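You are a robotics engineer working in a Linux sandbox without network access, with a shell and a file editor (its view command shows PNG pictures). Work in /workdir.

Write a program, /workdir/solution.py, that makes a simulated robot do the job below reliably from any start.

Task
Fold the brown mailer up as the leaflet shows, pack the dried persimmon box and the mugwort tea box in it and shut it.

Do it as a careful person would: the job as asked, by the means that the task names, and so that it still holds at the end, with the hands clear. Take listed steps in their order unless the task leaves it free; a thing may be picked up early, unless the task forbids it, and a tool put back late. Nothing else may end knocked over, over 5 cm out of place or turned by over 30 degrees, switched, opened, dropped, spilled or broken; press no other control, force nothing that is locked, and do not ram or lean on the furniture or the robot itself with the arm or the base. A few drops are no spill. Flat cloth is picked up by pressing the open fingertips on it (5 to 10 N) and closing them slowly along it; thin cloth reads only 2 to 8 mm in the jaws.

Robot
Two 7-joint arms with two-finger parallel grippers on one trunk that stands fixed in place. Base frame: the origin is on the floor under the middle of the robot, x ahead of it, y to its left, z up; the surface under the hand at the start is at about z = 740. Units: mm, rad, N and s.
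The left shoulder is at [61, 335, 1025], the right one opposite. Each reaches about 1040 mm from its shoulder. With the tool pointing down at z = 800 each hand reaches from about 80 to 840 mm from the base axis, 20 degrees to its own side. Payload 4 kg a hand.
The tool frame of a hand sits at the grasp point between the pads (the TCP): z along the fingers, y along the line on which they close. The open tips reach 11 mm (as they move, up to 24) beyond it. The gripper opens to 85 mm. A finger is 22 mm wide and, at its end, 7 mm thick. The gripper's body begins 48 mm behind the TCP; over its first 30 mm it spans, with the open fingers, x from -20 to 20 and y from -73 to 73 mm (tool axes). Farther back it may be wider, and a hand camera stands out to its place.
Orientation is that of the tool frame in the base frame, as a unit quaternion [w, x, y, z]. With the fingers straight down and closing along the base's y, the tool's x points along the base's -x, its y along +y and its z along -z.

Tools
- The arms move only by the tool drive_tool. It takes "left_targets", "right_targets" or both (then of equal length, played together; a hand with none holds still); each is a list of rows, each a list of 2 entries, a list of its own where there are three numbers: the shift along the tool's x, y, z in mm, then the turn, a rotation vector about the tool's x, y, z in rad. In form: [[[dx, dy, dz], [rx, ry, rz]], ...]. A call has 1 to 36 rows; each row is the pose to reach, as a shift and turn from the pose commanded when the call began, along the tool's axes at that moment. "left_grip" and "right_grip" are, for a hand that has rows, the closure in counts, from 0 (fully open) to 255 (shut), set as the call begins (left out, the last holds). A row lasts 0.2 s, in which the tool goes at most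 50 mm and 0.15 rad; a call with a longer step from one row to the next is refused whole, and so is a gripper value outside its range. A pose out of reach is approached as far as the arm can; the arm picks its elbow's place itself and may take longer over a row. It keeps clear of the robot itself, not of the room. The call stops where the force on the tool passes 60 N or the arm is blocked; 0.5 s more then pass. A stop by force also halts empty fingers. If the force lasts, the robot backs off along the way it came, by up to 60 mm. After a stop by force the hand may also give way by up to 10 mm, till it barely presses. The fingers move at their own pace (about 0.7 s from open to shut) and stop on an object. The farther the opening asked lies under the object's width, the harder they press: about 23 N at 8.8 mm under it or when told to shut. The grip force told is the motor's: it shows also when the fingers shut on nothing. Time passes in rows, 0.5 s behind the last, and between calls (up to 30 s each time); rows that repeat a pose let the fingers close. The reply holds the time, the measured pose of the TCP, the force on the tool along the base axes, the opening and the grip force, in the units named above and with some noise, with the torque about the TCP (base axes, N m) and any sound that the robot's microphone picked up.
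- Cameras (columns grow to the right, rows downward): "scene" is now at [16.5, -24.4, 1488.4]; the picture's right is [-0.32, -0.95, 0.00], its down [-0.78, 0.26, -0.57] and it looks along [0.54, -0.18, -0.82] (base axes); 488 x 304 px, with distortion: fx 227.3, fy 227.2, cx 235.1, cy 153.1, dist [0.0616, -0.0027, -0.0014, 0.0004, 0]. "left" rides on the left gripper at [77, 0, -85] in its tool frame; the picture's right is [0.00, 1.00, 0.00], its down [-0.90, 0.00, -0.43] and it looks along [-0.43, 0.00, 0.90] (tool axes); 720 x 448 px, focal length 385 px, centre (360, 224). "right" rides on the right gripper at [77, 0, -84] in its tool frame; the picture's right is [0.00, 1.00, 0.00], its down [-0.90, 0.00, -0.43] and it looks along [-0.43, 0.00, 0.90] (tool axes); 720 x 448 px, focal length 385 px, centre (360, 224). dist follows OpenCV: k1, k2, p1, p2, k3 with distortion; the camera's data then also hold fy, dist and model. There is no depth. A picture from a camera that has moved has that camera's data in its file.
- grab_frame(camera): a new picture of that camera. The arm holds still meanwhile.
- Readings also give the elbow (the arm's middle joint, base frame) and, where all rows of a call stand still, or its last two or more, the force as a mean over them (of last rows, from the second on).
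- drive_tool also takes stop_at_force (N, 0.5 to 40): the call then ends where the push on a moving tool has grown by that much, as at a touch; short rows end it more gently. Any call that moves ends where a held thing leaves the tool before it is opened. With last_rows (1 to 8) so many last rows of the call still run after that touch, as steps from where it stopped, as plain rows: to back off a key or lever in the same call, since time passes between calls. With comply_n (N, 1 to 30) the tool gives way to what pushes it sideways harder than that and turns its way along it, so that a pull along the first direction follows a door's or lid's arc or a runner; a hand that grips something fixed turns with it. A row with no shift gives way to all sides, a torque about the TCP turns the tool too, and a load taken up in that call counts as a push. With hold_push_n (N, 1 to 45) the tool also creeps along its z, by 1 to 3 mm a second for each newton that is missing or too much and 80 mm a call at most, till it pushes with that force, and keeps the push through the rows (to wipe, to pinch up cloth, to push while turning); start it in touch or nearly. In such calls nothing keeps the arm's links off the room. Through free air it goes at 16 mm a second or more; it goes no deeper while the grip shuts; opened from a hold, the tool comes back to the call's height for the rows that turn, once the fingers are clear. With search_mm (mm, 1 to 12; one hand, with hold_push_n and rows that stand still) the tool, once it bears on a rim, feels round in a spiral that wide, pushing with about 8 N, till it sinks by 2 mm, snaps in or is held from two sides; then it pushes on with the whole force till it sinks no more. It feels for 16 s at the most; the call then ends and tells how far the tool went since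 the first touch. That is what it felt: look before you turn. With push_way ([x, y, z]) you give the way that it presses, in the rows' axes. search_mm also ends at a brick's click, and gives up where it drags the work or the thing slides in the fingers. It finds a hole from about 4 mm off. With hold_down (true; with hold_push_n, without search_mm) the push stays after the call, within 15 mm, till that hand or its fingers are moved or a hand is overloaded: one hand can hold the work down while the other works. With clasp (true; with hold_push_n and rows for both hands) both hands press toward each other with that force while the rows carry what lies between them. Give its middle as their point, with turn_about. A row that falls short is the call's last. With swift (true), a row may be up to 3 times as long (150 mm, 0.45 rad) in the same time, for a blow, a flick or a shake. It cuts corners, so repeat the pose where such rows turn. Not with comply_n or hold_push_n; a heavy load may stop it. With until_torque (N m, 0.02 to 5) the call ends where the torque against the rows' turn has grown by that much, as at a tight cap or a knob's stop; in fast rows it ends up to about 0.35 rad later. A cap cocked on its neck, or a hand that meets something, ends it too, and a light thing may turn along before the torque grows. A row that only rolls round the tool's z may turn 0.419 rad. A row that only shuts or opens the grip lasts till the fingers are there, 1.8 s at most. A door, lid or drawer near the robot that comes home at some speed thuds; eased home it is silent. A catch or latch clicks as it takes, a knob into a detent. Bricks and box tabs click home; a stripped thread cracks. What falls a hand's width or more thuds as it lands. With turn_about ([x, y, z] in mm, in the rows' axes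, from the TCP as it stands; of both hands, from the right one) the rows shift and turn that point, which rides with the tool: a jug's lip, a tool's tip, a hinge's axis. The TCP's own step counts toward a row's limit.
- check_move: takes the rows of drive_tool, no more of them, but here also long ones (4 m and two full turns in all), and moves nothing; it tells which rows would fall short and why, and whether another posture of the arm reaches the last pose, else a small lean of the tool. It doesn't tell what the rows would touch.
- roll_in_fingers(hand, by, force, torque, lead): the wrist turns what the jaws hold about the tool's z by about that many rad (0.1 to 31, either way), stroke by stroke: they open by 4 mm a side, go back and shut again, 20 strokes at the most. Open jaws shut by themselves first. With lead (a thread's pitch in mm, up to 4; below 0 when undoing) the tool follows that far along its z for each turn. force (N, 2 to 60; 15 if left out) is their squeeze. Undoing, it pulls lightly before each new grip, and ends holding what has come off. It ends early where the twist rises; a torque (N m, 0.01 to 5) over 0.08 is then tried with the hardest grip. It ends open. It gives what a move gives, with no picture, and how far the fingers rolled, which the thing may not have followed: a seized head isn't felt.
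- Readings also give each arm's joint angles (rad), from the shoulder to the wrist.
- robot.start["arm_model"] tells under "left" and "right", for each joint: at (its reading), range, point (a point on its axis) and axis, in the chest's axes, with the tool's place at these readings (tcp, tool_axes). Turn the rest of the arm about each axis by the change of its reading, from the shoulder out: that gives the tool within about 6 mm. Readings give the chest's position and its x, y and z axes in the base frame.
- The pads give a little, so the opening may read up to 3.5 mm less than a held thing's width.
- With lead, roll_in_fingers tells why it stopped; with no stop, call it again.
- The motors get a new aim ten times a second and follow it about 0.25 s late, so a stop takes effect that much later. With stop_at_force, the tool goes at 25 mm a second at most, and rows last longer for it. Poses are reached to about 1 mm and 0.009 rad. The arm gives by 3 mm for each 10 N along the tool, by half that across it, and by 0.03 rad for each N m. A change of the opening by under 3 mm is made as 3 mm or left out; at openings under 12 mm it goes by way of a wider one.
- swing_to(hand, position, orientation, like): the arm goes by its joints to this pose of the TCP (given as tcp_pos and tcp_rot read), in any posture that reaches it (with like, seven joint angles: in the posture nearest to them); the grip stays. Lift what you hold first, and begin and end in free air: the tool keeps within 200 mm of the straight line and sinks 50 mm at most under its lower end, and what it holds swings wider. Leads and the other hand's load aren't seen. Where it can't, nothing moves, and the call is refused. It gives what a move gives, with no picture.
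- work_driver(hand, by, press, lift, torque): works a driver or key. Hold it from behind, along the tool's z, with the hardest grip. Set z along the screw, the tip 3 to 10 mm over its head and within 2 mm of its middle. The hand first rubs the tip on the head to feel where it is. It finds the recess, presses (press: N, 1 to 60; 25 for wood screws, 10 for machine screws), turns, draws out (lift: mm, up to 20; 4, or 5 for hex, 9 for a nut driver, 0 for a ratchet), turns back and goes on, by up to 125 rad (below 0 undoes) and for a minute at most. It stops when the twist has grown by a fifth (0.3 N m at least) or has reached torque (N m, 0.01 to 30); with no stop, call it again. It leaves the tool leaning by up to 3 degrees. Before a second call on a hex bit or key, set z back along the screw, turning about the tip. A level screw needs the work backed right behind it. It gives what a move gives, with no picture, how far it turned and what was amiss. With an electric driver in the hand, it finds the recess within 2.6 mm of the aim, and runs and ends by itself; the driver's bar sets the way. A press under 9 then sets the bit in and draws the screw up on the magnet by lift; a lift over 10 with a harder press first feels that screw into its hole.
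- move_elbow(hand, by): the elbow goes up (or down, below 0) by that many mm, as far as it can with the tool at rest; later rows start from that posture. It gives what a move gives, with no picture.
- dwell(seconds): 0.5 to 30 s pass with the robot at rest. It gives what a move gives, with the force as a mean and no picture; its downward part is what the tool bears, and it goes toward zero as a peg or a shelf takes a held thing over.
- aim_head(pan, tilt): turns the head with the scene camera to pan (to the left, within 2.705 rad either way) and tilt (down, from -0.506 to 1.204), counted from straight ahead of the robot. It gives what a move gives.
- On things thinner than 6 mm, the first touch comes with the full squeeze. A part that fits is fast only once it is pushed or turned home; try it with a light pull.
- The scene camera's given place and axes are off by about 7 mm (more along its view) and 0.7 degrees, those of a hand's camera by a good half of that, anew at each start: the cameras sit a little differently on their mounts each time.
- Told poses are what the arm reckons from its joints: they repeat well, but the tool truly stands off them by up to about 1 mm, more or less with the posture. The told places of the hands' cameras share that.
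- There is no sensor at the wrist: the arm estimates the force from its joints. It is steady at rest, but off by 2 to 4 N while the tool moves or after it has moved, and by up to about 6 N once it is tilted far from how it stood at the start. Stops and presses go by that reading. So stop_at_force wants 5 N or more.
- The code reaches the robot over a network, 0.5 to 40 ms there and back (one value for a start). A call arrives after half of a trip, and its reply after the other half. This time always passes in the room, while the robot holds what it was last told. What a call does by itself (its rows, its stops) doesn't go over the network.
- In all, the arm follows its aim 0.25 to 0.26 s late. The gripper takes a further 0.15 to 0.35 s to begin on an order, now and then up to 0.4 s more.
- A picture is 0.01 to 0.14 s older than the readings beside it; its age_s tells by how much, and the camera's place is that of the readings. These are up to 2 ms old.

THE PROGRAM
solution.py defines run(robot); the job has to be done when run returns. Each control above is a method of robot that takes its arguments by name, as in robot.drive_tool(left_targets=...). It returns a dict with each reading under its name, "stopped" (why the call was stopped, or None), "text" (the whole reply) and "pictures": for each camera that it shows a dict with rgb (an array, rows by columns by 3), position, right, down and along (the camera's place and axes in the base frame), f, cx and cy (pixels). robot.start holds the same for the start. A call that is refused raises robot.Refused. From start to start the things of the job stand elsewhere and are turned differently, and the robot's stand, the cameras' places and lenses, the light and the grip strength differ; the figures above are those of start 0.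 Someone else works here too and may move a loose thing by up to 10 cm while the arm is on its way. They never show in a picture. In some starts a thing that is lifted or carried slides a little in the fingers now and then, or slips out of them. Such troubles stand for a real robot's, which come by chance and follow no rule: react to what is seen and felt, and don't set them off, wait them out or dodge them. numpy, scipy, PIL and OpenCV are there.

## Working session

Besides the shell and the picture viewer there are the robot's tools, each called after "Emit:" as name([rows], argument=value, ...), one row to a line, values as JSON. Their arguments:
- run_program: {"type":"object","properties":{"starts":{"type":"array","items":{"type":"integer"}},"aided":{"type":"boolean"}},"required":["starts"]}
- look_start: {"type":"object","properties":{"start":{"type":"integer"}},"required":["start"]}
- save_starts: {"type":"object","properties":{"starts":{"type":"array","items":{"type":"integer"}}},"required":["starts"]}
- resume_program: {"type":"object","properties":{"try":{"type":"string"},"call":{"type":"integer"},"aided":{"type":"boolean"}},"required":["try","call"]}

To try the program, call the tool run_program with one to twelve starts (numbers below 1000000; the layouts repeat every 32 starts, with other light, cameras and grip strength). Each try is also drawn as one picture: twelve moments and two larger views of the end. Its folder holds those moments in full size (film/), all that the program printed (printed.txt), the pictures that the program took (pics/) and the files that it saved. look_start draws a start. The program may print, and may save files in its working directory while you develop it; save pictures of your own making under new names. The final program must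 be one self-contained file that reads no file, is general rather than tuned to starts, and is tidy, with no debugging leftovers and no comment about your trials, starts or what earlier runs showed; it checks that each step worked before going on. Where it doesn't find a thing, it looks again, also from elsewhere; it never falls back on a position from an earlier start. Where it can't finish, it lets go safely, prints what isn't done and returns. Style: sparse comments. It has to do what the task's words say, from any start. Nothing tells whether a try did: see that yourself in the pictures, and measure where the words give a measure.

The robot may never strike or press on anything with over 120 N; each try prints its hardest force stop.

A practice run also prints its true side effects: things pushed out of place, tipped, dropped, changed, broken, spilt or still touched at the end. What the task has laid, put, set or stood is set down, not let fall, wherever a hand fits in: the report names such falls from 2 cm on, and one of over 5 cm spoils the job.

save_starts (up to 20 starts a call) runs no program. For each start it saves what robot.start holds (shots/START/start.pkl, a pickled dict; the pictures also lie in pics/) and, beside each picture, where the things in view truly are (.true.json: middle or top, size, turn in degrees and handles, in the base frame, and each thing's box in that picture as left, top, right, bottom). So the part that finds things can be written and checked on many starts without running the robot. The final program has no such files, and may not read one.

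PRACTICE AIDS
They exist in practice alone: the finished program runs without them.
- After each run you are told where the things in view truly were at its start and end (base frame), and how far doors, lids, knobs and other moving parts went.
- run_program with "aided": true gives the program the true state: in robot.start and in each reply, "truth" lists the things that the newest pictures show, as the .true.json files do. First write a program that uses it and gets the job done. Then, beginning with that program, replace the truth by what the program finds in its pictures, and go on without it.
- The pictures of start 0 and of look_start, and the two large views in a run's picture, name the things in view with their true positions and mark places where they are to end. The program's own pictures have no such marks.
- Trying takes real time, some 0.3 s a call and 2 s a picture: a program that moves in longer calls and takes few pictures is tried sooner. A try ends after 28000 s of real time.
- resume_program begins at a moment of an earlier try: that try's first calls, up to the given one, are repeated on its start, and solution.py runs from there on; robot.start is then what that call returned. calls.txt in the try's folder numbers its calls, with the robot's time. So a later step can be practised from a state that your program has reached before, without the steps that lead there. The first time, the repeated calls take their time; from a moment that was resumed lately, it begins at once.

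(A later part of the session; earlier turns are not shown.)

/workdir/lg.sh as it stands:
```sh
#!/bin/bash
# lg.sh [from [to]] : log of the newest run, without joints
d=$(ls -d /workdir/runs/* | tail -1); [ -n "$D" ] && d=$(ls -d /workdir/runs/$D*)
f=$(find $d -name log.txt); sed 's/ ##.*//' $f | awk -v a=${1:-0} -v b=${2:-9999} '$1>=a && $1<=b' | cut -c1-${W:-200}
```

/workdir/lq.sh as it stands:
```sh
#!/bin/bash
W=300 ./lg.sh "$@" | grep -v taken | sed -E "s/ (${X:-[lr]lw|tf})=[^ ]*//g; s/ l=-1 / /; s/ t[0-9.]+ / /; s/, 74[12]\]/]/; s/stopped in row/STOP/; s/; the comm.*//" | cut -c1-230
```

```bash
cd /workdir; cat src/c_sight.py; ls runs | tail -30
```

```text
# ---------------------------------------------------------------- sight

TRUST = 0.2
CAMERA_SPREAD = (1, 1, 1, 2.5, 2.5, 8, 0.3, 0.3, 0.3)


def mailer(state):
    """The corners of each panel in the base frame."""
    frame = frame_of(state)
    return [frame.point(SLABS[name] @ R.T + t) for name, (R, t) in placements(state).items()]


def block(corners):
    """The shape of a rigid thing that lies on a level."""
    return lambda state: [frame_of(state).point(corners)]


def frame_of(state):
    return Frame(state['x'], state['y'], state['yaw'])


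def sample(image, uv):
    shape, uv = uv.shape[:-1], uv.reshape(-1, uv.shape[-2], 2).astype(np.float32)
    return cv2.remap(image, uv, None, cv2.INTER_LINEAR, borderValue=np.nan).reshape(shape)


class View:
    """A picture. Its signals are 1 on the stuff that they are named after, 0 on the table and NaN where too dark."""

    def __init__(self, camera, picture):
        self.camera, self.position = camera, vec(*picture['position'])
        self.axes = np.array([picture[name] for name in ('right', 'down', 'along')], float)
        self.focal, self.centre = vec(picture['f'], picture.get('fy', picture['f'])), vec(picture['cx'], picture['cy']) - 0.5
        rgb = np.float32(picture['rgb'])
        if 'dist' in picture:
            lens = np.column_stack([np.eye(3, 2) * self.focal, [*self.centre, 1]])
            rgb = cv2.undistort(rgb, lens, vec(*picture['dist']))
        self.size = rgb.shape[:2]
        red, green, blue = np.log(cv2.GaussianBlur(rgb, (0, 0), 0.7) + 6).transpose(2, 0, 1)
        x, y, _ = self.ground({}).transpose(2, 0, 1)
        near = (abs(x - 680) < 250) & (abs(y) < 550) & (green > np.log(60))
        if near.sum() < 500:
            raise Failed('a camera does not see the table')
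        table = near & (abs(red - blue - np.percentile((red - blue)[near], 12)) < 0.1)
        red, green, blue = (colour - np.median(colour[table]) for colour in (red, green, blue))
        warm = red - blue - np.median((red - blue)[table])
        rosy = red - green - np.median((red - green)[table])
        dark = (green < -1.4) & (warm < 0.35)
        signals = dict(card=warm / 0.42, orange=(rosy + 0.2 * red - 0.22) / 0.3, green=np.minimum(-rosy, warm - rosy - 0.1) / 0.2)
        self.signal = {name: np.float32(np.where(dark, np.nan, np.clip(value, 0, 1))) for name, value in signals.items()}

    def mounted(self, state):
        """The camera's place and axes, corrected by what the state knows of its mount."""
        offset = vec(*(state.get((self.camera, i), 0.0) for i in range(9)))
        return self.position + offset[:3] + offset[3:6] @ self.axes, turn(*offset[6:]) @ self.axes

    def project(self, points, state):
        position, axes = self.mounted(state)
        p = (points - position) @ axes.T
        return p[..., :2] / np.maximum(p[..., 2:], 10) * self.focal + self.centre

    def ground(self, state, z=0.0):
        """Where each pixel's ray meets the level plane z mm above the table."""
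        position, axes = self.mounted(state)
        uv = np.dstack(np.meshgrid(np.arange(self.size[1]), np.arange(self.size[0])))
        rays = ((uv - self.centre) / self.focal) @ axes[:2] + axes[2]
        return position + rays * (TABLE_Z + z - position[2]) / np.minimum(rays[..., 2:], -1e-3)

    def cover(self, slabs, state):
        mask = np.zeros(self.size, np.float32)
        for slab in slabs:
            cv2.fillConvexPoly(mask, cv2.convexHull(np.int32(self.project(slab, state) * 8)), 1, shift=3)
        return mask

    def outline(self, slabs, state):
        """Points on the silhouette, as weights of the slabs' corners, with their outward normals in the picture."""
        corners = np.vstack(slabs)
        uv, unit_weights = self.project(corners, state), np.eye(len(corners))
        depth = (corners - self.position) @ self.axes[2]
        weights, normals, first = [], [], 0
        for slab in slabs:
            hull = first + cv2.convexHull(np.float32(uv[first:first + len(slab)]), returnPoints=False)[:, 0]
            first += len(slab)
            for a, b in zip(hull, np.roll(hull, -1)):
                length = np.linalg.norm(corners[b] - corners[a])
                if length > 8 and min(depth[a], depth[b]) > 30:
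                    t = np.linspace(4, length - 4, int(length / 5))[:, None] / length
                    weights += list((1 - t) * unit_weights[a] + t * unit_weights[b])
                    normals += [unit((uv[b] - uv[a])[::-1] * (1, -1))] * len(t)
        weights, normals = np.array(weights), np.array(normals)
        beyond = self.project(weights @ corners, state)[:, None] + normals[:, None] * vec(2, 4)[:, None]
        free = sample(self.cover(slabs, state), beyond).max(1) < 0.5
        return weights[free], normals[free]

    def edges(self, signal, uv, normals, reach):
        """For each point, how far along its normal the signal's nearest falling edge lies; NaN if there is none."""
        steps = np.arange(-reach, reach + 1.0)
        values = sample(self.signal[signal], uv[:, None] + normals[:, None] * steps[:, None]) - 0.5
        inside, outside = values[:, :-1], values[:, 1:]
        falls = (inside >= 0) & (outside < 0)
        places = np.where(falls, steps[:-1] + inside / np.where(falls, inside - outside, 1), np.inf)
        nearest = places[np.arange(len(uv)), abs(places).argmin(1)]
        return np.where(np.isfinite(nearest), nearest, np.nan)


def fit(views, shape, signal, start, spread, reaches=(16, 12, 8, 5, 4, 3, 3)):
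    """Moves the entries named in spread till the silhouette lies on the pictures' edges.

    Returns the new state and the mm of silhouette that were confirmed."""
    state, names = {**dict.fromkeys(spread, 0.0), **start}, list(spread)
    sigma, offset = vec(*spread.values()), np.zeros(len(spread))
    for reach in reaches:
        slabs = shape(state)
        nudged = [{**state, name: state[name] + 0.01} for name in names]
        nudged = [(s, np.vstack(shape(s))) for s in nudged]
        slopes, gaps = [np.zeros((0, len(names)))], [np.zeros(0)]
        for view in views:
            weights, normals = view.outline(slabs, state)
            if len(weights):
                uv = view.project(weights @ np.vstack(slabs), state)
                gaps.append(view.edges(signal, uv, normals, reach))
                slopes.append(np.column_stack([((view.project(weights @ c, s) - uv) * normals).sum(1) / 0.01 for s, c in nudged]))
        gaps, slopes = np.concatenate(gaps), np.vstack(slopes) * sigma
        gaps, slopes, step = gaps[np.isfinite(gaps)], slopes[np.isfinite(gaps)], np.zeros(len(names))
        for _ in range(6):
            trust = slopes.T * TRUST / (1 + ((gaps - slopes @ step) / (0.25 * reach)) ** 2)
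            step = np.linalg.solve(trust @ slopes + np.eye(len(names)), trust @ gaps - offset)
        offset += step
        state.update({name: state[name] + change for name, change in zip(names, step * sigma)})
    return state, 5 * np.sum(abs(gaps - slopes @ step) < 0.43 * reach)


def search(view, shape, signal, state, span, turns):
    """Tries the shape at every place within span mm and turns degrees of the state and returns the best."""
    slabs, frame = shape(state), frame_of(state)
    weights, normals = view.outline(slabs, state)
    skip = len(weights) // 120 + 1
    points = frame.local(weights[::skip] @ np.vstack(slabs))
    outward = 9 * normals[::skip] @ view.axes[:2] @ frame.R
    outward[:, 2] *= points[:, 2] > 10
    shifts = np.array([(x, y, 0) for x in np.arange(-span[0], span[0] + 1, 7) for y in np.arange(-span[1], span[1] + 1, 7)])
    best = (-1.0, state)
    for yaw in state['yaw'] + np.arange(-turns, turns + 1, 3):
        turned = Frame(state['x'], state['y'], yaw)
        inside, outside = (sample(view.signal[signal], view.project(turned.point(points + way * outward) + shifts[:, None], state))
                           for way in (-1, 1))
        scores = np.nan_to_num(inside - outside).mean(1)
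        x, y, _ = turned.origin + shifts[scores.argmax()]
        if scores.max() > best[0]:
            best = scores.max(), dict(state, x=x, y=y, yaw=yaw)
    return best[1], best[0]


class Eyes:
    """Keeps what is known of the mailer, the table's edge and the hand cameras' mounts."""

    def __init__(self, robot):
        self.robot = robot
        self.mounts, self.folds, self.angles = {}, {}, {}
        self.box, self.edge, self.latest = Frame(580, 0, 0), None, None

    def view(self, camera):
        self.latest = View(camera, self.robot.grab_frame(camera=camera)['pictures'][camera])
        return self.latest

    def state(self, frame, folds=None):
        x, y, _ = frame.origin
        return dict(self.mounts, x=x, y=y, yaw=frame.yaw) | {name: angle for name, (angle, _) in (folds or {}).items()}

    def scan(self):
        """Finds the mailer roughly with the head's camera."""
        for pan in (None, 0.0, 0.4, -0.4):
            if pan is not None:
                self.robot.aim_head(pan=pan, tilt=0.95)
            with suppress(Failed):
                state, score = search(self.view('scene'), mailer, 'card', self.state(self.box, self.folds), (140, 280), 60)
                if score > 0.28:
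                    self.box = frame_of(state)
                    return
        raise Failed('the mailer is nowhere to be seen')

    def calibrate(self, views):
        """Fits the flat blank to pictures of both hands, which also tells how their cameras sit and where the table ends."""
        start, _ = search(views[-1], mailer, 'card', self.state(self.box), (112, 112), 24)
        start = {name: start[name] for name in ('x', 'y', 'yaw')}
        spread = {(camera, i): sigma for camera in HAND.values() for i, sigma in enumerate(CAMERA_SPREAD)}
        state, _ = fit(views, mailer, 'card', start, dict(spread, x=20, y=20, yaw=5), (24, 16, 12, 8, 5, 4, 3, 3))
        if sum(fit([view], mailer, 'card', state, {'x': 0.1}, (3,))[1] > 250 for view in views) < len(views) - 1:
            raise Failed('the pictures of the blank disagree')
        self.mounts, self.box = {name: state[name] for name in spread}, frame_of(state)
        rim = block(slab(oblong(-300, RIM_WIDTH, -500, 500), 0))
        guesses = [search(view, rim, 'card', self.state(Frame(440, 0, 0)), (105, 0), 12) for view in views]
        state, seen = fit(views, rim, 'card', max(guesses, key=lambda guess: guess[1])[0], dict(x=20, yaw=5))
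        if seen < 300:
            raise Failed("the table's edge is not to be seen")
        self.edge = frame_of(state)

    def locate(self, view, folds):
        start = self.state(self.box, folds)
        spread = dict(x=4, y=4, yaw=1.5) | {name: sigma for name, (_, sigma) in folds.items()}
        state, seen = fit([view], mailer, 'card', start, spread)
        elsewhere, score = search(view, mailer, 'card', start, (112, 112), 24)
        if score > search(view, mailer, 'card', state, (0, 0), 0)[1] + 0.15:
            state, seen = fit([view], mailer, 'card', elsewhere, spread)
        return state, seen

    def evidence(self, view):
        """For each pixel, from 1 where it shows card to -1 where it shows the table; 0 off the table, which is brown too."""
        on_table = self.edge.local(view.ground(self.mounts))[..., 0] > RIM_WIDTH + 3
        return np.nan_to_num(2 * view.signal['card'] - 1) * on_table

    def gauge(self, view, name, angles):
        """The angle of a fold that explains the picture best."""
        state, evidence = self.state(self.box, self.folds), self.evidence(view)
        return max(angles, key=lambda angle: np.sum(view.cover(mailer(state | {name: angle}), state) * evidence))

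    def shortfall(self, view, state, expected, shares):
        """The fold, if any, that the picture shows to have gone only a share of its expected way."""
        evidence = self.evidence(view)
        shown, worst = view.cover(mailer(state), state), (120, {})
        for name, (angle, _) in expected.items():
            old = self.folds.get(name, (0, 0))[0]
            for share in shares if abs(angle - old) > 25 else ():
                short = old + share * (angle - old)
                change = (view.cover(mailer(state | {name: short}), state) - shown) * (evidence != 0)
                support = np.sum(change * evidence)
                if support > max(worst[0], 0.3 * np.sum(abs(change))):
                    worst = support, {name: (short, 10)}
        return worst[1]

    def track(self, view, expected, shares):
        """Updates the mailer's place. Tells whether the expected folds are there, or None if it is not in the picture."""
        state, seen = self.locate(view, self.folds | expected)
        short = self.shortfall(view, state, expected, shares)
        if short or (expected and seen < 200):
            state, seen = max((self.locate(view, folds) for folds in (self.folds, self.folds | expected | short)),
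                              key=lambda located: located[1])
            expected = None
        if seen < 200:
            return None
        self.box, self.angles = frame_of(state), state
        self.folds.update(expected or {})
        return expected is not None

    def spot(self, view, item, level=0.0):
        """Where a small box lies at that level, if it is seen, and whether enough of it shows to trust this."""
        ground = view.ground(self.mounts, level + item.height)
        x, y, _ = self.edge.local(ground).transpose(2, 0, 1)
        mask = np.uint8((view.signal[item.colour] > 0.5) & (abs(x - 260) < 245) & (abs(y) < 680))
        count, labels = cv2.connectedComponents(cv2.dilate(mask, np.ones((7, 7))))
        rects = [cv2.minAreaRect(np.float32(ground[(labels == i) & (mask > 0)][:, :2])) for i in range(1, count)]
        rects = [(a * b, centre, angle + 90 * (a > b)) for centre, (a, b), angle in rects
                 if min(a, b) > 15 and item.width / 2 < max(a, b) < 1.5 * item.length]
        if not rects:
            return None, False
        _, centre, yaw = max(rects)
        outline = oblong(-item.width / 2, item.width / 2, -item.length / 2, item.length / 2)
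        state, seen = fit([view], block(slab(outline, item.height) + (0, 0, level)), item.colour,
                          self.state(Frame(*centre, yaw)), dict(x=15, y=15, yaw=15), (30, 16, 10, 7, 7))
        return frame_of(state), seen > item.length + item.width
050_start12
051_start12
052_start12
053_start0
053_start1
053_start12
053_start16
053_start19
053_start26
053_start6
053_start9
054_start1
054_start12
054_start17
054_start25
054_start3
054_start4
055_start3
056_start32
056_start34
056_start38
056_start39
056_start40
056_start41
056_start42
056_start43
056_start45
056_start46
056_start48
056_start5
```

```bash
cd /workdir; for s in 34 39 45 46; do echo "=== $s"; grep '>>' runs/056_start$s/log.txt | awk '$1>=100 && $1<=200' | cut -c1-150; done
```

```text
=== 34
102 >> track True err[-0.3, 0.6, 0.0] Lt=3 Li=19 Lo=39
102 >> STEP 7 crease the left wall
112 >> track True err[-0.4, 0.5, 0.2] 
122 >> track True err[0.1, 1.2, -0.2] Lt=53 Li=21 Lo=52
122 >> STEP 8 lock the left wall
143 >> track True err[0.6, -1.1, -0.7] ba=84 fr=87 Lt=93 Li=87 Lo=90
143 >> STEP 9 raise the right wall
149 >> track True err[0.3, -1.8, -0.3] Rt=2 Ri=18
155 >> track True err[0.4, -1.6, -0.5] Rt=3 Ri=18 Ro=40
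155 >> STEP 10 crease the right wall
163 >> track True err[1.3, -1.1, -0.4] Rt=47 Ri=16 Ro=52
163 >> STEP 11 lock the right wall
183 >> track True err[0.3, 0.4, 0.3] ba=85 fr=86 Rt=93 Ri=87 Ro=90
183 >> STEP 12 pack the dried persimmon box
191 >> track True err[0.1, -0.4, 0.4] 
193 >> spot dried p [679.7, 244.2, 179.9] True true [680.0, 245.0, 750.0] -90.0 tilt 0
195 >> spot dried p [679.8, 243.4, -0.0] True true [680.0, 245.0, 750.0] -90.0 tilt 0
=== 39
102 >> track True err[0.2, 0.3, 0.2] Lt=2 Li=19
108 >> track True err[0.4, 0.2, 0.1] Lt=3 Li=19 Lo=39
108 >> STEP 7 crease the left wall
118 >> track True err[0.1, 0.3, 0.0] 
128 >> track True err[0.4, -0.2, -0.1] Lt=52 Li=20 Lo=52
128 >> STEP 8 lock the left wall
140 >> FAILED the inner wall does not go home
149 >> track True err[1.2, -1.0, -0.6] ba=85 fr=88 Lt=93 Li=87 Lo=89
149 >> STEP 9 raise the right wall
154 >> track True err[0.8, -0.9, -0.6] 
160 >> track True err[0.6, -2.5, -0.3] Rt=2 Ri=17
166 >> track True err[0.6, -2.1, -0.4] Rt=2 Ri=18 Ro=40
166 >> STEP 10 crease the right wall
174 >> track True err[2.7, -1.1, -0.6] Rt=48 Ri=17 Ro=52
174 >> STEP 11 lock the right wall
194 >> track False err[1.0, 24.6, 0.2] ba=88 fr=89 Rt=54 Ri=22 Ro=54
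194 >> NOT DONE
=== 45
102 >> track True err[0.1, 1.4, 0.0] ba=64 fr=64 Lfe=89 Lbe=89
102 >> STEP 6 raise the left wall
108 >> track True err[0.3, 2.4, 0.1] Lt=2 Li=18
114 >> track True err[0.4, 2.2, 0.1] Lt=3 Li=18 Lo=39
114 >> STEP 7 crease the left wall
124 >> track True err[-0.2, 1.4, 0.1] 
134 >> track True err[0.3, 1.5, 0.0] Lt=52 Li=20 Lo=51
134 >> STEP 8 lock the left wall
146 >> FAILED the inner wall does not go home
156 >> track True err[1.4, 0.2, -0.5] ba=85 fr=88 Lt=93 Li=87 Lo=89
156 >> STEP 9 raise the right wall
161 >> track True err[1.0, 0.3, -0.5] 
167 >> track True err[0.7, -0.3, -0.2] Rt=2 Ri=18
173 >> track True err[1.3, -0.1, -0.2] Rt=3 Ri=19 Ro=39
173 >> STEP 10 crease the right wall
181 >> track True err[2.1, 0.5, -1.0] Rt=47 Ri=16 Ro=51
181 >> STEP 11 lock the right wall
=== 46
102 >> track True err[0.5, 0.4, 0.0] ba=65 fr=65 Lfe=89 Lbe=89
102 >> STEP 6 raise the left wall
108 >> track True err[0.7, 0.7, 0.2] Lt=2 Li=17
114 >> track True err[1.5, 1.0, 0.1] Lt=3 Li=19 Lo=39
114 >> STEP 7 crease the left wall
124 >> track True err[0.6, 0.4, 0.1] 
134 >> track True err[0.2, 0.2, 0.2] Lt=51 Li=19 Lo=52
134 >> STEP 8 lock the left wall
155 >> track True err[1.0, -0.2, -0.2] ba=85 fr=88 Lt=93 Li=87 Lo=90
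155 >> STEP 9 raise the right wall
161 >> track True err[1.2, -1.3, -0.1] Rt=2 Ri=18
167 >> track True err[1.7, -1.0, -0.2] Rt=3 Ri=18 Ro=40
167 >> STEP 10 crease the right wall
175 >> track True err[2.2, -0.0, -0.5] Rt=49 Ri=17 Ro=52
175 >> STEP 11 lock the right wall
193 >> track True err[1.3, 0.6, 0.3] ba=88 fr=86 Rt=93 Ri=87 Ro=91
193 >> STEP 12 pack the dried persimmon box
```

```bash
cd /workdir; D=056_start46 X='[lr]lw|tf|l' ./lq.sh 105 150
```

```text
105 peel:818 L[-0.3 206.2 52.4] F[-3 8 6] o0/18 bw=64 fw=64 lbe=87 lfe=90 liw=45 lwt=13 rbe=91 rfe=90 M[569, -6] 4 0 
106 peel:819 L[0.4 209.4 64.7] F[0 1 0] o0/18 bw=64 fw=64 lbe=87 lfe=90 liw=18 rbe=91 rfe=90 M[569, -6] 4 0 
107 look:653 L[-30.3 205.3 195.6] F[0 1 0] o0/18 bw=64 fw=64 lbe=87 lfe=90 rbe=91 rfe=90 M[569, -6] 4 0 
108 >> track True err[0.7, 0.7, 0.2] Lt=2 Li=17
109 raise_side:918 L[-0.0 245.2 60.9] F[-1 1 -1] o0/18 bw=64 fw=64 liw=18 rbe=91 rfe=90 M[569, -6] 4 0 
110 raise_side:919 L[0.5 232.0 8.3] F[-1 9 2] o0/17 bw=64 fw=64 liw=18 rbe=91 rfe=90 M[569, -6] 4 0 
111 raise_side:920 L[0.1 70.5 111.6] F[-1 2 2] o0/18 bw=64 fw=64 lbe=87 lfe=90 liw=36 low=84 lwt=11 rbe=91 rfe=90 M[569, -6] 4 0 
112 raise_side:921 L[-0.3 234.9 71.2] F[0 0 0] o0/17 bw=64 fw=64 liw=20 low=38 lwt=2 rbe=91 rfe=90 M[569, -6] 4 0 
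113 look:653 L[-30.0 205.8 194.9] F[-2 1 0] o0/17 bw=64 fw=64 lbe=87 lfe=90 liw=20 rbe=91 rfe=90 M[569, -6] 4 0 
114 >> track True err[1.5, 1.0, 0.1] Lt=3 Li=19 Lo=39
114 >> STEP 7 crease the left wall
115 release:724 R[-6.1 -54.1 33.1] F[0 0 0] o0/18 bw=64 fw=64 lbe=87 lfe=90 liw=19 rbe=91 rfe=90 M[568, -5] 4 0 
116 release:725 R[-12.2 -149.5 152.9] F[0 0 0] o0/18 lfe=90 liw=19 low=38 lwt=2 rbe=91 rfe=90 M[568, -5] 4 0 
117 release:726 R[-29.5 -205.4 194.8] F[0 -2 0] o0/18 lbe=87 lfe=90 liw=19 low=38 lwt=2 rbe=91 rfe=90 M[568, -5] 4 0 
118 hold_ears:749 R[-0.2 -98.1 105.0] F[0 -2 0] o0/18 bw=64 fw=64 liw=19 lwt=2 rbe=91 rfe=90 M[568, -5] 4 0 
119 hold_ears:750 R[0.1 -96.7 77.6] F[0 0 0] o66/0 bw=64 fw=64 liw=19 lwt=2 rbe=91 rfe=90 M[568, -5] 4 0 
120 hold_ears:751 R[1.5 -96.7 64.9] F[0 -2 7] o67/1 bw=64 fw=66 lbe=87 liw=19 lwt=2 rbe=91 rfe=90 M[568, -5] 4 0 
121 hold_ears:752 R[0.9 -96.8 57.4] F[0 0 5] o45/0 bw=80 fw=78 liw=19 rbe=91 rfe=90 M[568, -5] 4 0 
122 hold_ears:753 R[3.8 -96.0 48.3] F[1 0 12] o30/1 bw=89 fw=90 liw=19 rbe=91 rfe=91 M[568, -5] 4 0 
123 look:653 L[-30.2 205.1 194.8] F[-2 2 0] o0/18 bw=89 fw=90 liw=19 rbe=91 rfe=91 M[568, -5] 4 0 
124 >> track True err[0.6, 0.4, 0.1] 
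125 crease_side:933 L[0.4 179.4 29.6] F[-2 2 1] o0/18 bw=90 fw=91 lbe=87 lfe=90 liw=19 low=38 lwt=2 rbe=91 rfe=91 M[568, -5] 4 0 
126 crease_side:934 L[-0.1 100.5 78.9] F[0 2 1] o0/12 bw=90 lbe=90 lfe=90 liw=21 low=89 lwt=4 rbe=91 rfe=91 M[568, -5] 4 0 
127 crease_side:935 L[0.7 83.8 70.6] F[0 5 6] o0/12 lbe=90 lfe=90 liw=42 low=90 lwt=45 rbe=91 rfe=92 M[568, -6] 4 0 
128 bear:763 R[2.5 -96.3 51.6] F[1 0 4] o28/0 lbe=90 lfe=90 liw=42 low=90 lwt=46 rbe=91 rfe=91 M[568, -6] 4 0 
129 crease_side:937 L[0.9 81.0 63.0] F[-3 1 16] o0/12 lbe=90 lfe=90 liw=21 low=90 lwt=98 rbe=91 rfe=91 M[568, -6] 4 0 
130 crease_side:938 L[1.0 81.0 62.9] F[-3 1 15] o0/12 R[2.7 -96.4 52.1] F[1 0 4] o28/0 lbe=90 lfe=90 liw=21 low=90 lwt=98 rbe=91 rfe=91 M[568, -6] 4 0 
131 crease_side:939 L[-0.6 235.2 110.8] F[-1 2 0] o0/18 bw=86 fw=85 liw=21 lwt=56 rbe=91 rfe=91 M[568, -6] 4 0 
132 bear:763 R[5.4 -96.4 48.2] F[0 -2 12] o30/0 bw=89 fw=91 liw=21 lwt=56 rbe=91 rfe=91 M[568, -6] 4 0 
133 look:653 L[-30.7 205.5 195.6] F[-2 3 0] o0/17 bw=90 fw=91 liw=21 rbe=92 rfe=92 M[568, -6] 4 0 
134 >> track True err[0.2, 0.2, 0.2] Lt=51 Li=19 Lo=52
134 >> STEP 8 lock the left wall
135 roll_side:951 L[-9.1 191.1 84.1] F[0 2 1] o66/0 bw=90 fw=91 lfe=89 liw=21 low=51 lwt=56 rbe=92 rfe=92 M[568, -6] 4 0 
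136 roll_side:953 L[-0.5 110.6 72.2] F[1 2 2] o66/0 bw=90 lbe=88 lfe=89 liw=23 low=72 lwt=68 rbe=92 rfe=92 M[568, -6] 4 0 
137 bear:763 R[2.8 -95.8 51.8] F[0 -1 3] o28/0 bw=87 lbe=87 lfe=89 liw=23 low=72 lwt=68 rbe=91 rfe=91 M[568, -6] 4 0 
138 roll_side:955 L[0.5 83.4 52.3] F[-1 0 2] o67/0 bw=86 lbe=88 lfe=89 liw=31 low=82 lwt=83 rbe=91 rfe=91 M[568, -6] 4 0 
139 roll_side:957 L[0.0 76.7 38.1] F[0 0 2] o49/0 bw=86 fw=86 lbe=89 lfe=89 liw=36 low=88 lwt=90 rbe=91 rfe=91 M[568, -6] 4 0 
140 roll_side:957 L[0.1 80.0 24.4] F[0 0 3] o39/1 bw=86 fw=86 lbe=90 lfe=90 liw=44 low=90 lwt=98 rbe=91 rfe=91 M[568, -6] 4 0 
141 roll_side:957 L[0.0 82.6 13.6] F[0 -1 3] o37/1 bw=86 fw=86 lbe=90 lfe=90 liw=53 low=90 lwt=98 rbe=91 rfe=91 M[568, -5] 4 0 
142 roll_side:957 L[-0.2 85.6 9.7] F[1 -1 3] o32/1 bw=86 fw=86 lbe=90 lfe=90 liw=60 low=90 lwt=98 rbe=91 rfe=91 M[568, -5] 4 0 
143 release:724 R[2.4 -96.6 66.4] F[-1 -1 -1] o60/0 bw=86 fw=86 lbe=90 lfe=90 liw=59 low=90 lwt=98 rbe=89 rfe=90 M[569, -4] 4 0 
144 release:725 R[-17.1 -190.9 175.1] F[0 0 2] o60/0 bw=86 fw=86 lbe=90 lfe=90 liw=59 low=90 lwt=98 rbe=89 rfe=90 M[568, -4] 4 0 
145 release:726 R[-29.9 -205.3 195.2] F[0 -2 1] o0/18 bw=86 fw=86 lbe=90 lfe=90 liw=59 low=90 lwt=98 rbe=89 rfe=90 M[568, -4] 4 0 
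146 roll_side:959 L[0.4 93.5 10.6] F[0 1 4] o9/17 bw=83 fw=83 lbe=90 lfe=90 liw=110 low=90 lwt=70 rbe=89 rfe=90 M[569, -7] 4 0 
147 roll_side:962 L[-0.0 95.0 11.1] F[0 1 0] o30/0 bw=83 fw=83 lbe=90 lfe=90 liw=110 low=90 lwt=69 rbe=89 rfe=90 M[568, -5] 4 0 
148 roll_side:963 L[-0.0 94.7 91.0] F[1 3 1] o30/0 bw=83 fw=83 lbe=90 lfe=90 liw=110 low=90 lwt=69 rfe=90 M[568, -5] 4 0 
149 hold_wall_to:767 L[0.1 90.9 115.4] F[0 0 0] o0/18 bw=83 fw=83 lbe=90 lfe=90 liw=110 low=90 lwt=69 rfe=90 M[568, -5] 4 0 
150 hold_wall_to:768 L[0.5 90.0 74.5] F[-1 0 1] o0/18 bw=83 fw=83 lbe=90 lfe=90 liw=110 low=90 lwt=69 rfe=90 M[568, -5] 4 0 
```

```bash
cd /workdir; D=056_start46 X='[lr]lw|tf|l|[lr][bf]e' ./lq.sh 150 200
```

```text
150 hold_wall_to:768 L[0.5 90.0 74.5] F[-1 0 1] o0/18 bw=83 fw=83 liw=110 low=90 lwt=69 M[568, -5] 4 0 
151 hold_wall_to:769 L[0.8 89.3 66.0] F[-5 4 26] o0/18 bw=83 fw=83 liw=110 low=90 lwt=69 M[569, -5] 4 0 
152 roll_side:966 L[1.1 88.9 65.7] F[-9 5 38] o0/17 bw=83 fw=83 liw=110 low=90 lwt=69 M[569, -6] 4 0 
153 roll_side:967 L[1.1 89.0 65.8] F[-6 3 27] o0/18 bw=83 fw=83 liw=110 low=90 lwt=69 M[569, -6] 4 0 
154 look:653 R[-30.5 -205.1 195.7] F[0 -2 1] o0/18 bw=83 fw=83 liw=110 low=90 lwt=69 M[569, -6] 4 0 
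155 >> track True err[1.0, -0.2, -0.2] ba=85 fr=88 Lt=93 Li=87 Lo=90
155 >> STEP 9 raise the right wall
156 peel:816 R[-0.8 -245.2 8.4] F[0 0 1] o0/18 bw=83 fw=83 liw=109 low=90 lwt=69 M[569, -6] 4 0 
157 peel:817 R[-0.4 -234.9 -0.5] F[-1 -7 3] o0/18 bw=83 fw=83 liw=109 low=90 lwt=69 M[569, -6] 4 0 
158 peel:818 R[-0.7 -206.7 52.2] F[-2 -8 7] o0/18 bw=83 fw=83 liw=109 low=90 lwt=69 riw=42 rwt=15 M[569, -6] 3 0 
159 peel:819 R[-0.2 -209.4 63.7] F[0 0 -1] o0/18 bw=83 fw=83 liw=109 low=90 lwt=69 riw=16 rwt=2 M[569, -6] 3 0 
160 look:653 R[-30.1 -205.4 195.5] F[0 -1 0] o0/18 bw=83 fw=83 liw=109 low=90 lwt=69 M[569, -6] 3 0 
161 >> track True err[1.2, -1.3, -0.1] Rt=2 Ri=18
162 raise_side:918 R[-0.7 -244.2 60.1] F[-1 -1 1] o0/18 bw=83 fw=83 liw=109 low=90 lwt=69 riw=16 rwt=2 M[569, -6] 3 0 
163 raise_side:919 R[-0.7 -232.0 7.7] F[-1 -10 2] o0/18 bw=83 fw=83 liw=109 low=90 lwt=69 riw=16 rwt=2 M[569, -6] 3 0 
164 raise_side:920 R[-0.6 -70.6 110.7] F[1 -6 2] o0/18 liw=109 low=90 lwt=69 riw=33 row=84 rwt=13 M[569, -6] 3 0 
165 raise_side:921 R[-0.6 -235.7 70.4] F[2 -5 2] o0/18 bw=83 fw=83 liw=109 low=90 lwt=69 riw=18 row=38 rwt=4 M[569, -6] 3 0 
166 look:653 R[-29.7 -205.2 194.4] F[0 -2 0] o0/18 bw=83 fw=83 liw=109 low=90 lwt=69 riw=18 M[569, -6] 3 0 
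167 >> track True err[1.7, -1.0, -0.2] Rt=3 Ri=18 Ro=40
167 >> STEP 10 crease the right wall
168 crease_side:933 R[0.5 -180.1 28.3] F[1 -4 1] o0/18 liw=109 low=90 lwt=69 riw=18 row=38 rwt=4 M[569, -6] 3 0 
169 crease_side:934 R[-0.3 -100.2 78.2] F[0 -4 0] o0/13 liw=109 low=90 lwt=69 riw=18 row=90 rwt=5 M[569, -6] 3 0 
170 crease_side:935 R[0.8 -84.8 70.1] F[-2 -3 5] o0/12 liw=109 low=90 lwt=69 riw=38 row=92 rwt=48 M[569, -6] 3 0 
171 crease_side:937 R[1.1 -82.9 65.3] F[-6 -3 21] o0/12 liw=109 low=90 lwt=70 riw=18 row=92 rwt=79 M[570, -6] 3 0 
172 crease_side:938 L[-0.5 90.3 65.8] F[-2 3 25] o0/17 R[1.4 -82.9 65.2] F[-6 -2 21] o0/12 liw=109 low=90 lwt=70 riw=18 row=92 rwt=79 M[570, -6] 3 0 
173 crease_side:939 R[0.3 -234.9 109.2] F[1 -2 -1] o0/18 bw=83 fw=83 liw=109 low=90 lwt=70 riw=18 rwt=44 M[570, -6] 3 0 
174 look:653 R[-29.9 -205.5 194.4] F[1 -2 2] o0/18 bw=83 fw=83 liw=109 low=90 lwt=70 riw=18 M[570, -6] 3 0 
175 >> track True err[2.2, -0.0, -0.5] Rt=49 Ri=17 Ro=52
175 >> STEP 11 lock the right wall
176 roll_side:951 R[-9.1 -192.3 85.1] F[0 -1 0] o66/0 bw=83 liw=109 low=90 lwt=70 riw=18 row=52 rwt=44 M[570, -6] 3 0 
177 roll_side:953 R[0.0 -111.6 72.1] F[1 -2 2] o66/0 liw=109 low=90 lwt=70 riw=23 row=80 rwt=59 M[570, -6] 3 0 
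178 roll_side:955 R[0.1 -82.6 53.2] F[1 0 2] o66/1 liw=108 low=90 lwt=70 riw=33 row=90 rwt=74 M[570, -6] 3 0 
179 roll_side:957 R[0.4 -77.5 38.5] F[1 -1 2] o48/0 liw=108 low=90 lwt=70 riw=44 row=90 rwt=80 M[570, -6] 3 0 
180 roll_side:957 R[-0.5 -81.1 24.3] F[-1 0 2] o40/0 bw=84 liw=108 low=90 lwt=70 riw=57 row=90 rwt=86 M[570, -6] 3 0 
181 roll_side:957 R[-0.5 -83.2 13.5] F[0 0 2] o36/1 bw=84 liw=108 low=90 lwt=70 riw=64 row=90 rwt=89 M[570, -6] 3 0 
182 roll_side:957 R[-0.1 -85.9 9.7] F[-2 1 2] o32/1 bw=84 liw=108 low=90 lwt=70 riw=69 row=90 rwt=90 M[570, -6] 3 0 
183 release:724 L[-5.0 91.6 74.1] F[0 1 0] o0/18 bw=84 liw=108 low=90 lwt=70 riw=68 row=90 rwt=90 M[570, -7] 3 0 
184 release:725 L[-5.7 91.5 115.1] F[1 1 1] o0/18 bw=84 fw=84 liw=108 low=90 lwt=70 riw=68 row=90 rwt=90 M[570, -7] 3 0 
185 release:726 L[-29.8 205.4 195.4] F[-2 1 0] o0/18 bw=84 fw=84 liw=108 lwt=70 riw=68 row=90 rwt=90 M[570, -7] 3 0 
186 roll_side:959 R[-0.1 -95.1 10.5] F[0 -2 3] o9/14 bw=84 fw=84 liw=108 lwt=70 riw=109 row=90 rwt=71 M[570, -5] 3 0 
187 roll_side:962 R[0.0 -95.4 10.3] F[-1 -1 0] o30/0 bw=84 fw=84 liw=108 lwt=70 riw=104 row=90 rwt=76 M[570, -6] 3 0 
188 roll_side:963 R[-0.5 -96.0 90.5] F[-1 -1 0] o30/0 bw=84 fw=84 lwt=70 riw=104 row=90 rwt=76 M[570, -6] 3 0 
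189 hold_wall_to:767 R[0.4 -91.7 115.1] F[0 -1 0] o0/18 bw=84 fw=84 lwt=70 riw=104 row=90 rwt=76 M[570, -6] 3 0 
190 hold_wall_to:768 R[0.0 -90.7 74.9] F[0 0 0] o0/18 bw=84 fw=84 lwt=70 riw=104 row=90 rwt=76 M[570, -6] 3 0 
191 hold_wall_to:769 R[0.5 -89.9 64.2] F[-5 -2 24] o0/18 bw=86 fw=86 lwt=70 riw=86 row=90 rwt=94 M[570, -6] 3 0 heard: click, click
192 look:653 L[-30.1 205.1 195.5] F[-2 2 0] o0/18 bw=86 fw=86 lwt=70 riw=86 row=90 rwt=94 M[570, -6] 3 0 
193 >> track True err[1.3, 0.6, 0.3] ba=88 fr=86 Rt=93 Ri=87 Ro=91
193 >> STEP 12 pack the dried persimmon box
194 release:724 R[0.4 -92.3 73.2] F[0 0 0] o0/18 bw=87 fw=87 lwt=70 riw=86 row=90 rwt=94 M[570, -6] 3 0 
195 release:725 R[-0.0 -91.3 113.6] F[0 -1 0] o0/18 bw=87 fw=87 lwt=70 riw=86 row=90 rwt=94 M[570, -6] 3 0 
196 release:726 R[-30.1 -206.0 194.5] F[0 -1 0] o0/18 liw=108 low=90 lwt=70 riw=86 row=90 rwt=94 M[570, -6] 3 0 
197 hold_wall:776 R[-40.6 -95.7 91.4] F[-3 -1 0] o32/0 bw=87 fw=87 lwt=70 riw=86 row=90 rwt=94 M[570, -6] 3 0 
198 hold_wall:778 R[-27.1 -94.7 53.4] F[-3 0 -1] o32/0 bw=87 fw=87 liw=108 riw=86 row=90 rwt=94 M[570, -6] 3 0 
199 hold_wall:779 R[-26.4 -94.8 52.7] F[-3 0 0] o10/22 bw=87 fw=87 liw=108 riw=86 row=90 rwt=94 M[570, -5] 3 0 
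200 look:653 L[-29.5 205.7 195.6] F[0 2 0] o0/18 bw=87 fw=87 liw=108 riw=86 row=90 rwt=94 M[570, -5] 3 0 
```

```bash
cd /workdir; for s in 5 32 34 38 39 40 41 42 43 45 46 48; do echo "=== $s"; D=056_start$s X='[lr]lw|tf|l|[lr][bf]e' ./lq.sh 100 215 | grep -E 'roll_side:(959|966|967)|hold_wall_to:769|click|FAILED' | cut -c1-200; done
```

```text
=== 5
140 roll_side:959 L[0.5 95.0 9.9] F[1 0 2] o9/22 bw=84 fw=83 liw=110 low=90 lwt=71 M[515, -2] 4 0 
145 hold_wall_to:769 L[-0.3 89.7 65.1] F[-4 3 28] o0/20 bw=84 fw=84 liw=93 low=90 lwt=86 M[515, -2] 4 0 heard: click, click
178 roll_side:959 R[0.4 -95.1 9.7] F[1 2 2] o9/25 bw=88 fw=88 liw=85 lwt=94 riw=108 row=90 rwt=72 M[517, -2] 4 0 
183 hold_wall_to:769 R[0.1 -90.0 64.2] F[-6 -4 28] o0/19 bw=89 fw=89 lwt=94 riw=86 row=90 rwt=94 M[517, -2] 4 0 heard: click, click
=== 32
140 roll_side:959 L[0.5 95.6 10.1] F[0 1 4] o9/15 bw=83 fw=83 liw=109 low=90 lwt=71 M[516, -21] 3 0 
145 hold_wall_to:769 L[-0.0 90.0 65.6] F[-8 5 27] o0/21 bw=84 fw=84 liw=95 low=90 lwt=84 M[515, -21] 3 0 heard: click, click
178 roll_side:959 R[0.1 -94.9 10.3] F[-1 -1 2] o9/25 bw=87 fw=88 liw=86 lwt=94 riw=109 row=90 rwt=71 M[517, -20] 2 0 
183 hold_wall_to:769 R[-0.4 -89.7 63.9] F[-7 -3 27] o0/19 bw=89 fw=89 lwt=93 riw=86 row=90 rwt=94 M[517, -20] 2 0 heard: click, click
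=== 34
134 roll_side:959 L[0.5 94.9 10.3] F[-2 -1 2] o9/37 bw=83 fw=83 liw=111 low=90 lwt=69 M[516, -14] 3 0 
139 hold_wall_to:769 L[0.9 89.6 65.9] F[-6 4 32] o0/29 bw=83 fw=83 liw=110 low=90 lwt=69 M[516, -14] 3 0 
140 roll_side:966 L[1.0 89.0 65.4] F[-8 5 42] o0/29 bw=83 fw=83 liw=110 low=90 lwt=69 M[516, -14] 3 0 
141 roll_side:967 L[1.0 89.0 65.4] F[-5 3 30] o0/29 bw=83 fw=83 liw=110 low=90 lwt=69 M[516, -14] 3 0 
174 roll_side:959 R[0.2 -95.3 10.1] F[-2 0 -1] o9/36 bw=84 fw=84 liw=108 lwt=70 riw=110 row=90 rwt=70 M[517, -15] 2 0 
179 hold_wall_to:769 R[0.8 -90.0 65.8] F[-8 -3 29] o0/29 bw=84 fw=84 lwt=70 riw=108 row=90 rwt=70 M[518, -16] 2 0 
180 roll_side:966 R[1.2 -89.5 65.7] F[-11 -4 40] o0/28 bw=84 fw=84 lwt=70 riw=109 row=90 rwt=69 M[518, -16] 2 0 
181 roll_side:967 R[1.3 -89.6 65.8] F[-7 -3 29] o0/29 bw=84 fw=84 lwt=70 riw=109 row=90 rwt=69 M[518, -16] 2 0 
=== 38
140 roll_side:959 L[-0.4 94.2 10.3] F[-1 0 3] o9/24 bw=83 fw=83 liw=109 low=90 lwt=71 M[566, -52] 3 0 
145 hold_wall_to:769 L[0.1 89.4 64.8] F[-7 4 25] o0/26 bw=84 fw=84 liw=96 low=90 lwt=83 M[566, -52] 3 0 heard: click, click
178 roll_side:959 R[-0.1 -95.4 9.5] F[0 1 -1] o9/27 bw=88 fw=88 liw=86 lwt=93 riw=108 row=90 rwt=72 M[568, -53] 3 0 
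183 hold_wall_to:769 R[-0.0 -89.6 63.3] F[-8 1 22] o0/26 bw=89 fw=89 lwt=93 riw=86 row=90 rwt=94 M[568, -53] 3 0 heard: click, click
=== 39
140 roll_side:959 L[0.3 95.9 10.6] F[3 -4 2] o14/13 bw=83 fw=83 liw=104 low=90 lwt=71 M[516, -1] 3 0 
140 >> FAILED the inner wall does not go home
152 hold_wall_to:769 L[1.1 87.5 61.6] F[2 -2 19] o0/17 bw=83 fw=83 liw=105 low=90 lwt=71 M[514, 1] 3 0 
185 roll_side:959 R[0.8 -95.3 10.3] F[0 0 0] o9/20 bw=83 fw=83 liw=60 lwt=54 riw=111 row=90 rwt=69 M[516, 1] 2 0 
190 hold_wall_to:769 R[-0.1 -91.4 49.6] F[-2 1 1] o14/20 bw=82 fw=82 liw=60 lwt=54 riw=102 row=89 rwt=72 M[515, -1, 757] 2 7 
191 roll_side:966 R[-0.5 -90.7 42.7] F[-1 0 1] o13/19 bw=83 fw=82 liw=60 lwt=54 riw=104 row=90 rwt=71 M[515, 1, 752] 2 6 
192 roll_side:967 R[-0.3 -90.9 49.2] F[-1 0 -1] o13/17 bw=83 fw=82 liw=60 lwt=54 riw=104 row=90 rwt=71 M[516, 1, 758] 2 6 
212 >> CHECK FAILED the mailer is nowhere to be seen
=== 40
146 roll_side:959 L[0.3 95.5 10.1] F[0 -4 0] o9/27 bw=83 fw=83 liw=110 low=90 lwt=70 M[516, -5] 4 0 
151 hold_wall_to:769 L[1.0 89.6 64.4] F[-2 1 26] o0/21 bw=84 fw=84 liw=97 low=90 lwt=82 M[516, -5] 4 0 heard: click, click
184 roll_side:959 R[0.7 -95.5 10.6] F[-2 1 3] o9/18 bw=88 fw=88 liw=86 lwt=93 riw=108 row=90 rwt=72 M[517, -4] 4 0 
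189 hold_wall_to:769 R[0.5 -90.2 64.5] F[-6 -4 26] o0/20 bw=89 fw=89 lwt=93 riw=86 row=90 rwt=94 M[517, -5] 4 0 heard: click, click
=== 41
148 roll_side:959 L[-0.1 95.6 10.3] F[2 0 0] o9/23 bw=83 fw=83 liw=110 low=90 lwt=70 M[515, -6] 4 0 
153 hold_wall_to:769 L[0.4 90.3 65.3] F[-6 4 27] o0/23 bw=84 fw=84 liw=97 low=90 lwt=82 M[515, -5] 4 0 heard: click, click
181 hold_wall_to:769 L[-0.0 89.6 63.4] F[-4 2 26] o0/23 bw=88 fw=88 liw=86 low=90 lwt=94 M[515, -5] 4 0 
215 roll_side:959 R[0.7 -95.0 10.8] F[-1 -2 4] o9/22 bw=88 fw=88 liw=86 lwt=93 riw=110 row=90 rwt=70 M[517, -4] 3 0 
=== 42
134 roll_side:959 L[0.3 95.2 10.6] F[0 1 4] o9/25 bw=84 fw=83 liw=109 low=90 lwt=72 M[515, -3] 1 0 
139 hold_wall_to:769 L[1.0 90.0 65.0] F[-5 4 27] o0/26 bw=84 fw=84 liw=93 low=90 lwt=86 M[515, -3] 1 0 heard: click, click
172 roll_side:959 R[0.0 -95.2 10.3] F[2 1 0] o9/35 bw=88 fw=88 liw=85 lwt=94 riw=111 row=90 rwt=69 M[517, -4] 1 0 
177 hold_wall_to:769 R[0.3 -90.2 64.5] F[-5 -3 29] o0/27 bw=89 fw=89 lwt=94 riw=86 row=90 rwt=94 M[517, -4] 1 0 heard: click, click
=== 43
134 roll_side:959 L[0.0 94.4 11.0] F[2 -3 1] o9/18 bw=85 fw=84 liw=109 low=90 lwt=71 M[568, -11] 3 0 
139 hold_wall_to:769 L[0.6 89.6 64.9] F[-3 1 23] o0/29 bw=84 fw=84 liw=93 low=90 lwt=86 M[568, -11] 3 0 heard: click, click
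172 roll_side:959 R[-0.3 -94.9 9.8] F[2 -1 2] o9/42 bw=87 fw=87 liw=86 lwt=94 riw=109 row=90 rwt=71 M[568, -12] 3 0 
177 hold_wall_to:769 R[0.3 -90.0 64.0] F[-5 -2 24] o0/34 bw=89 fw=89 lwt=94 riw=86 row=90 rwt=94 M[568, -13] 3 0 heard: click, click
=== 45
146 roll_side:959 L[0.6 94.8 10.9] F[0 0 3] o21/16 bw=84 fw=84 liw=85 low=89 lwt=82 M[515, 1] 3 0 
146 >> FAILED the inner wall does not go home
159 hold_wall_to:769 L[1.2 90.4 64.6] F[-5 1 27] o0/14 bw=83 fw=83 liw=95 low=89 lwt=76 M[516, -1] 3 0 
193 roll_side:959 R[0.6 -95.4 10.2] F[-1 0 0] o9/16 bw=83 fw=83 liw=53 lwt=57 riw=110 row=90 rwt=70 M[518, -1] 2 0 
198 hold_wall_to:769 R[1.9 -90.0 65.7] F[-6 -3 28] o0/16 bw=83 fw=83 lwt=57 riw=110 row=90 rwt=69 M[518, -1] 2 0 
199 roll_side:966 R[2.0 -89.5 65.4] F[-8 -4 40] o0/17 bw=83 fw=83 lwt=57 riw=110 row=90 rwt=69 M[518, -1] 2 0 
200 roll_side:967 R[2.1 -89.5 65.4] F[-5 -2 27] o0/16 bw=83 fw=83 lwt=57 riw=110 row=90 rwt=69 M[518, -1] 2 0 
=== 46
146 roll_side:959 L[0.4 93.5 10.6] F[0 1 4] o9/17 bw=83 fw=83 liw=110 low=90 lwt=70 M[569, -7] 4 0 
151 hold_wall_to:769 L[0.8 89.3 66.0] F[-5 4 26] o0/18 bw=83 fw=83 liw=110 low=90 lwt=69 M[569, -5] 4 0 
152 roll_side:966 L[1.1 88.9 65.7] F[-9 5 38] o0/17 bw=83 fw=83 liw=110 low=90 lwt=69 M[569, -6] 4 0 
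153 roll_side:967 L[1.1 89.0 65.8] F[-6 3 27] o0/18 bw=83 fw=83 liw=110 low=90 lwt=69 M[569, -6] 4 0 
186 roll_side:959 R[-0.1 -95.1 10.5] F[0 -2 3] o9/14 bw=84 fw=84 liw=108 lwt=70 riw=109 row=90 rwt=71 M[570, -5] 3 0 
191 hold_wall_to:769 R[0.5 -89.9 64.2] F[-5 -2 24] o0/18 bw=86 fw=86 lwt=70 riw=86 row=90 rwt=94 M[570, -6] 3 0 heard: click, click
=== 48
140 roll_side:959 L[0.6 95.7 10.2] F[0 0 1] o9/18 bw=83 fw=83 liw=110 low=90 lwt=70 M[570, -3] 4 0 
145 hold_wall_to:769 L[0.8 90.0 64.6] F[-7 2 24] o0/23 bw=84 fw=84 liw=99 low=90 lwt=81 M[570, -3] 4 0 heard: click, click
178 roll_side:959 R[0.6 -95.2 9.8] F[0 1 0] o9/32 bw=88 fw=88 liw=86 lwt=93 riw=108 row=90 rwt=72 M[572, -3] 3 0 
183 hold_wall_to:769 R[0.4 -89.8 65.1] F[-7 -3 28] o0/25 bw=89 fw=89 lwt=93 riw=86 row=90 rwt=94 M[572, -4] 3 0 heard: click, click
```

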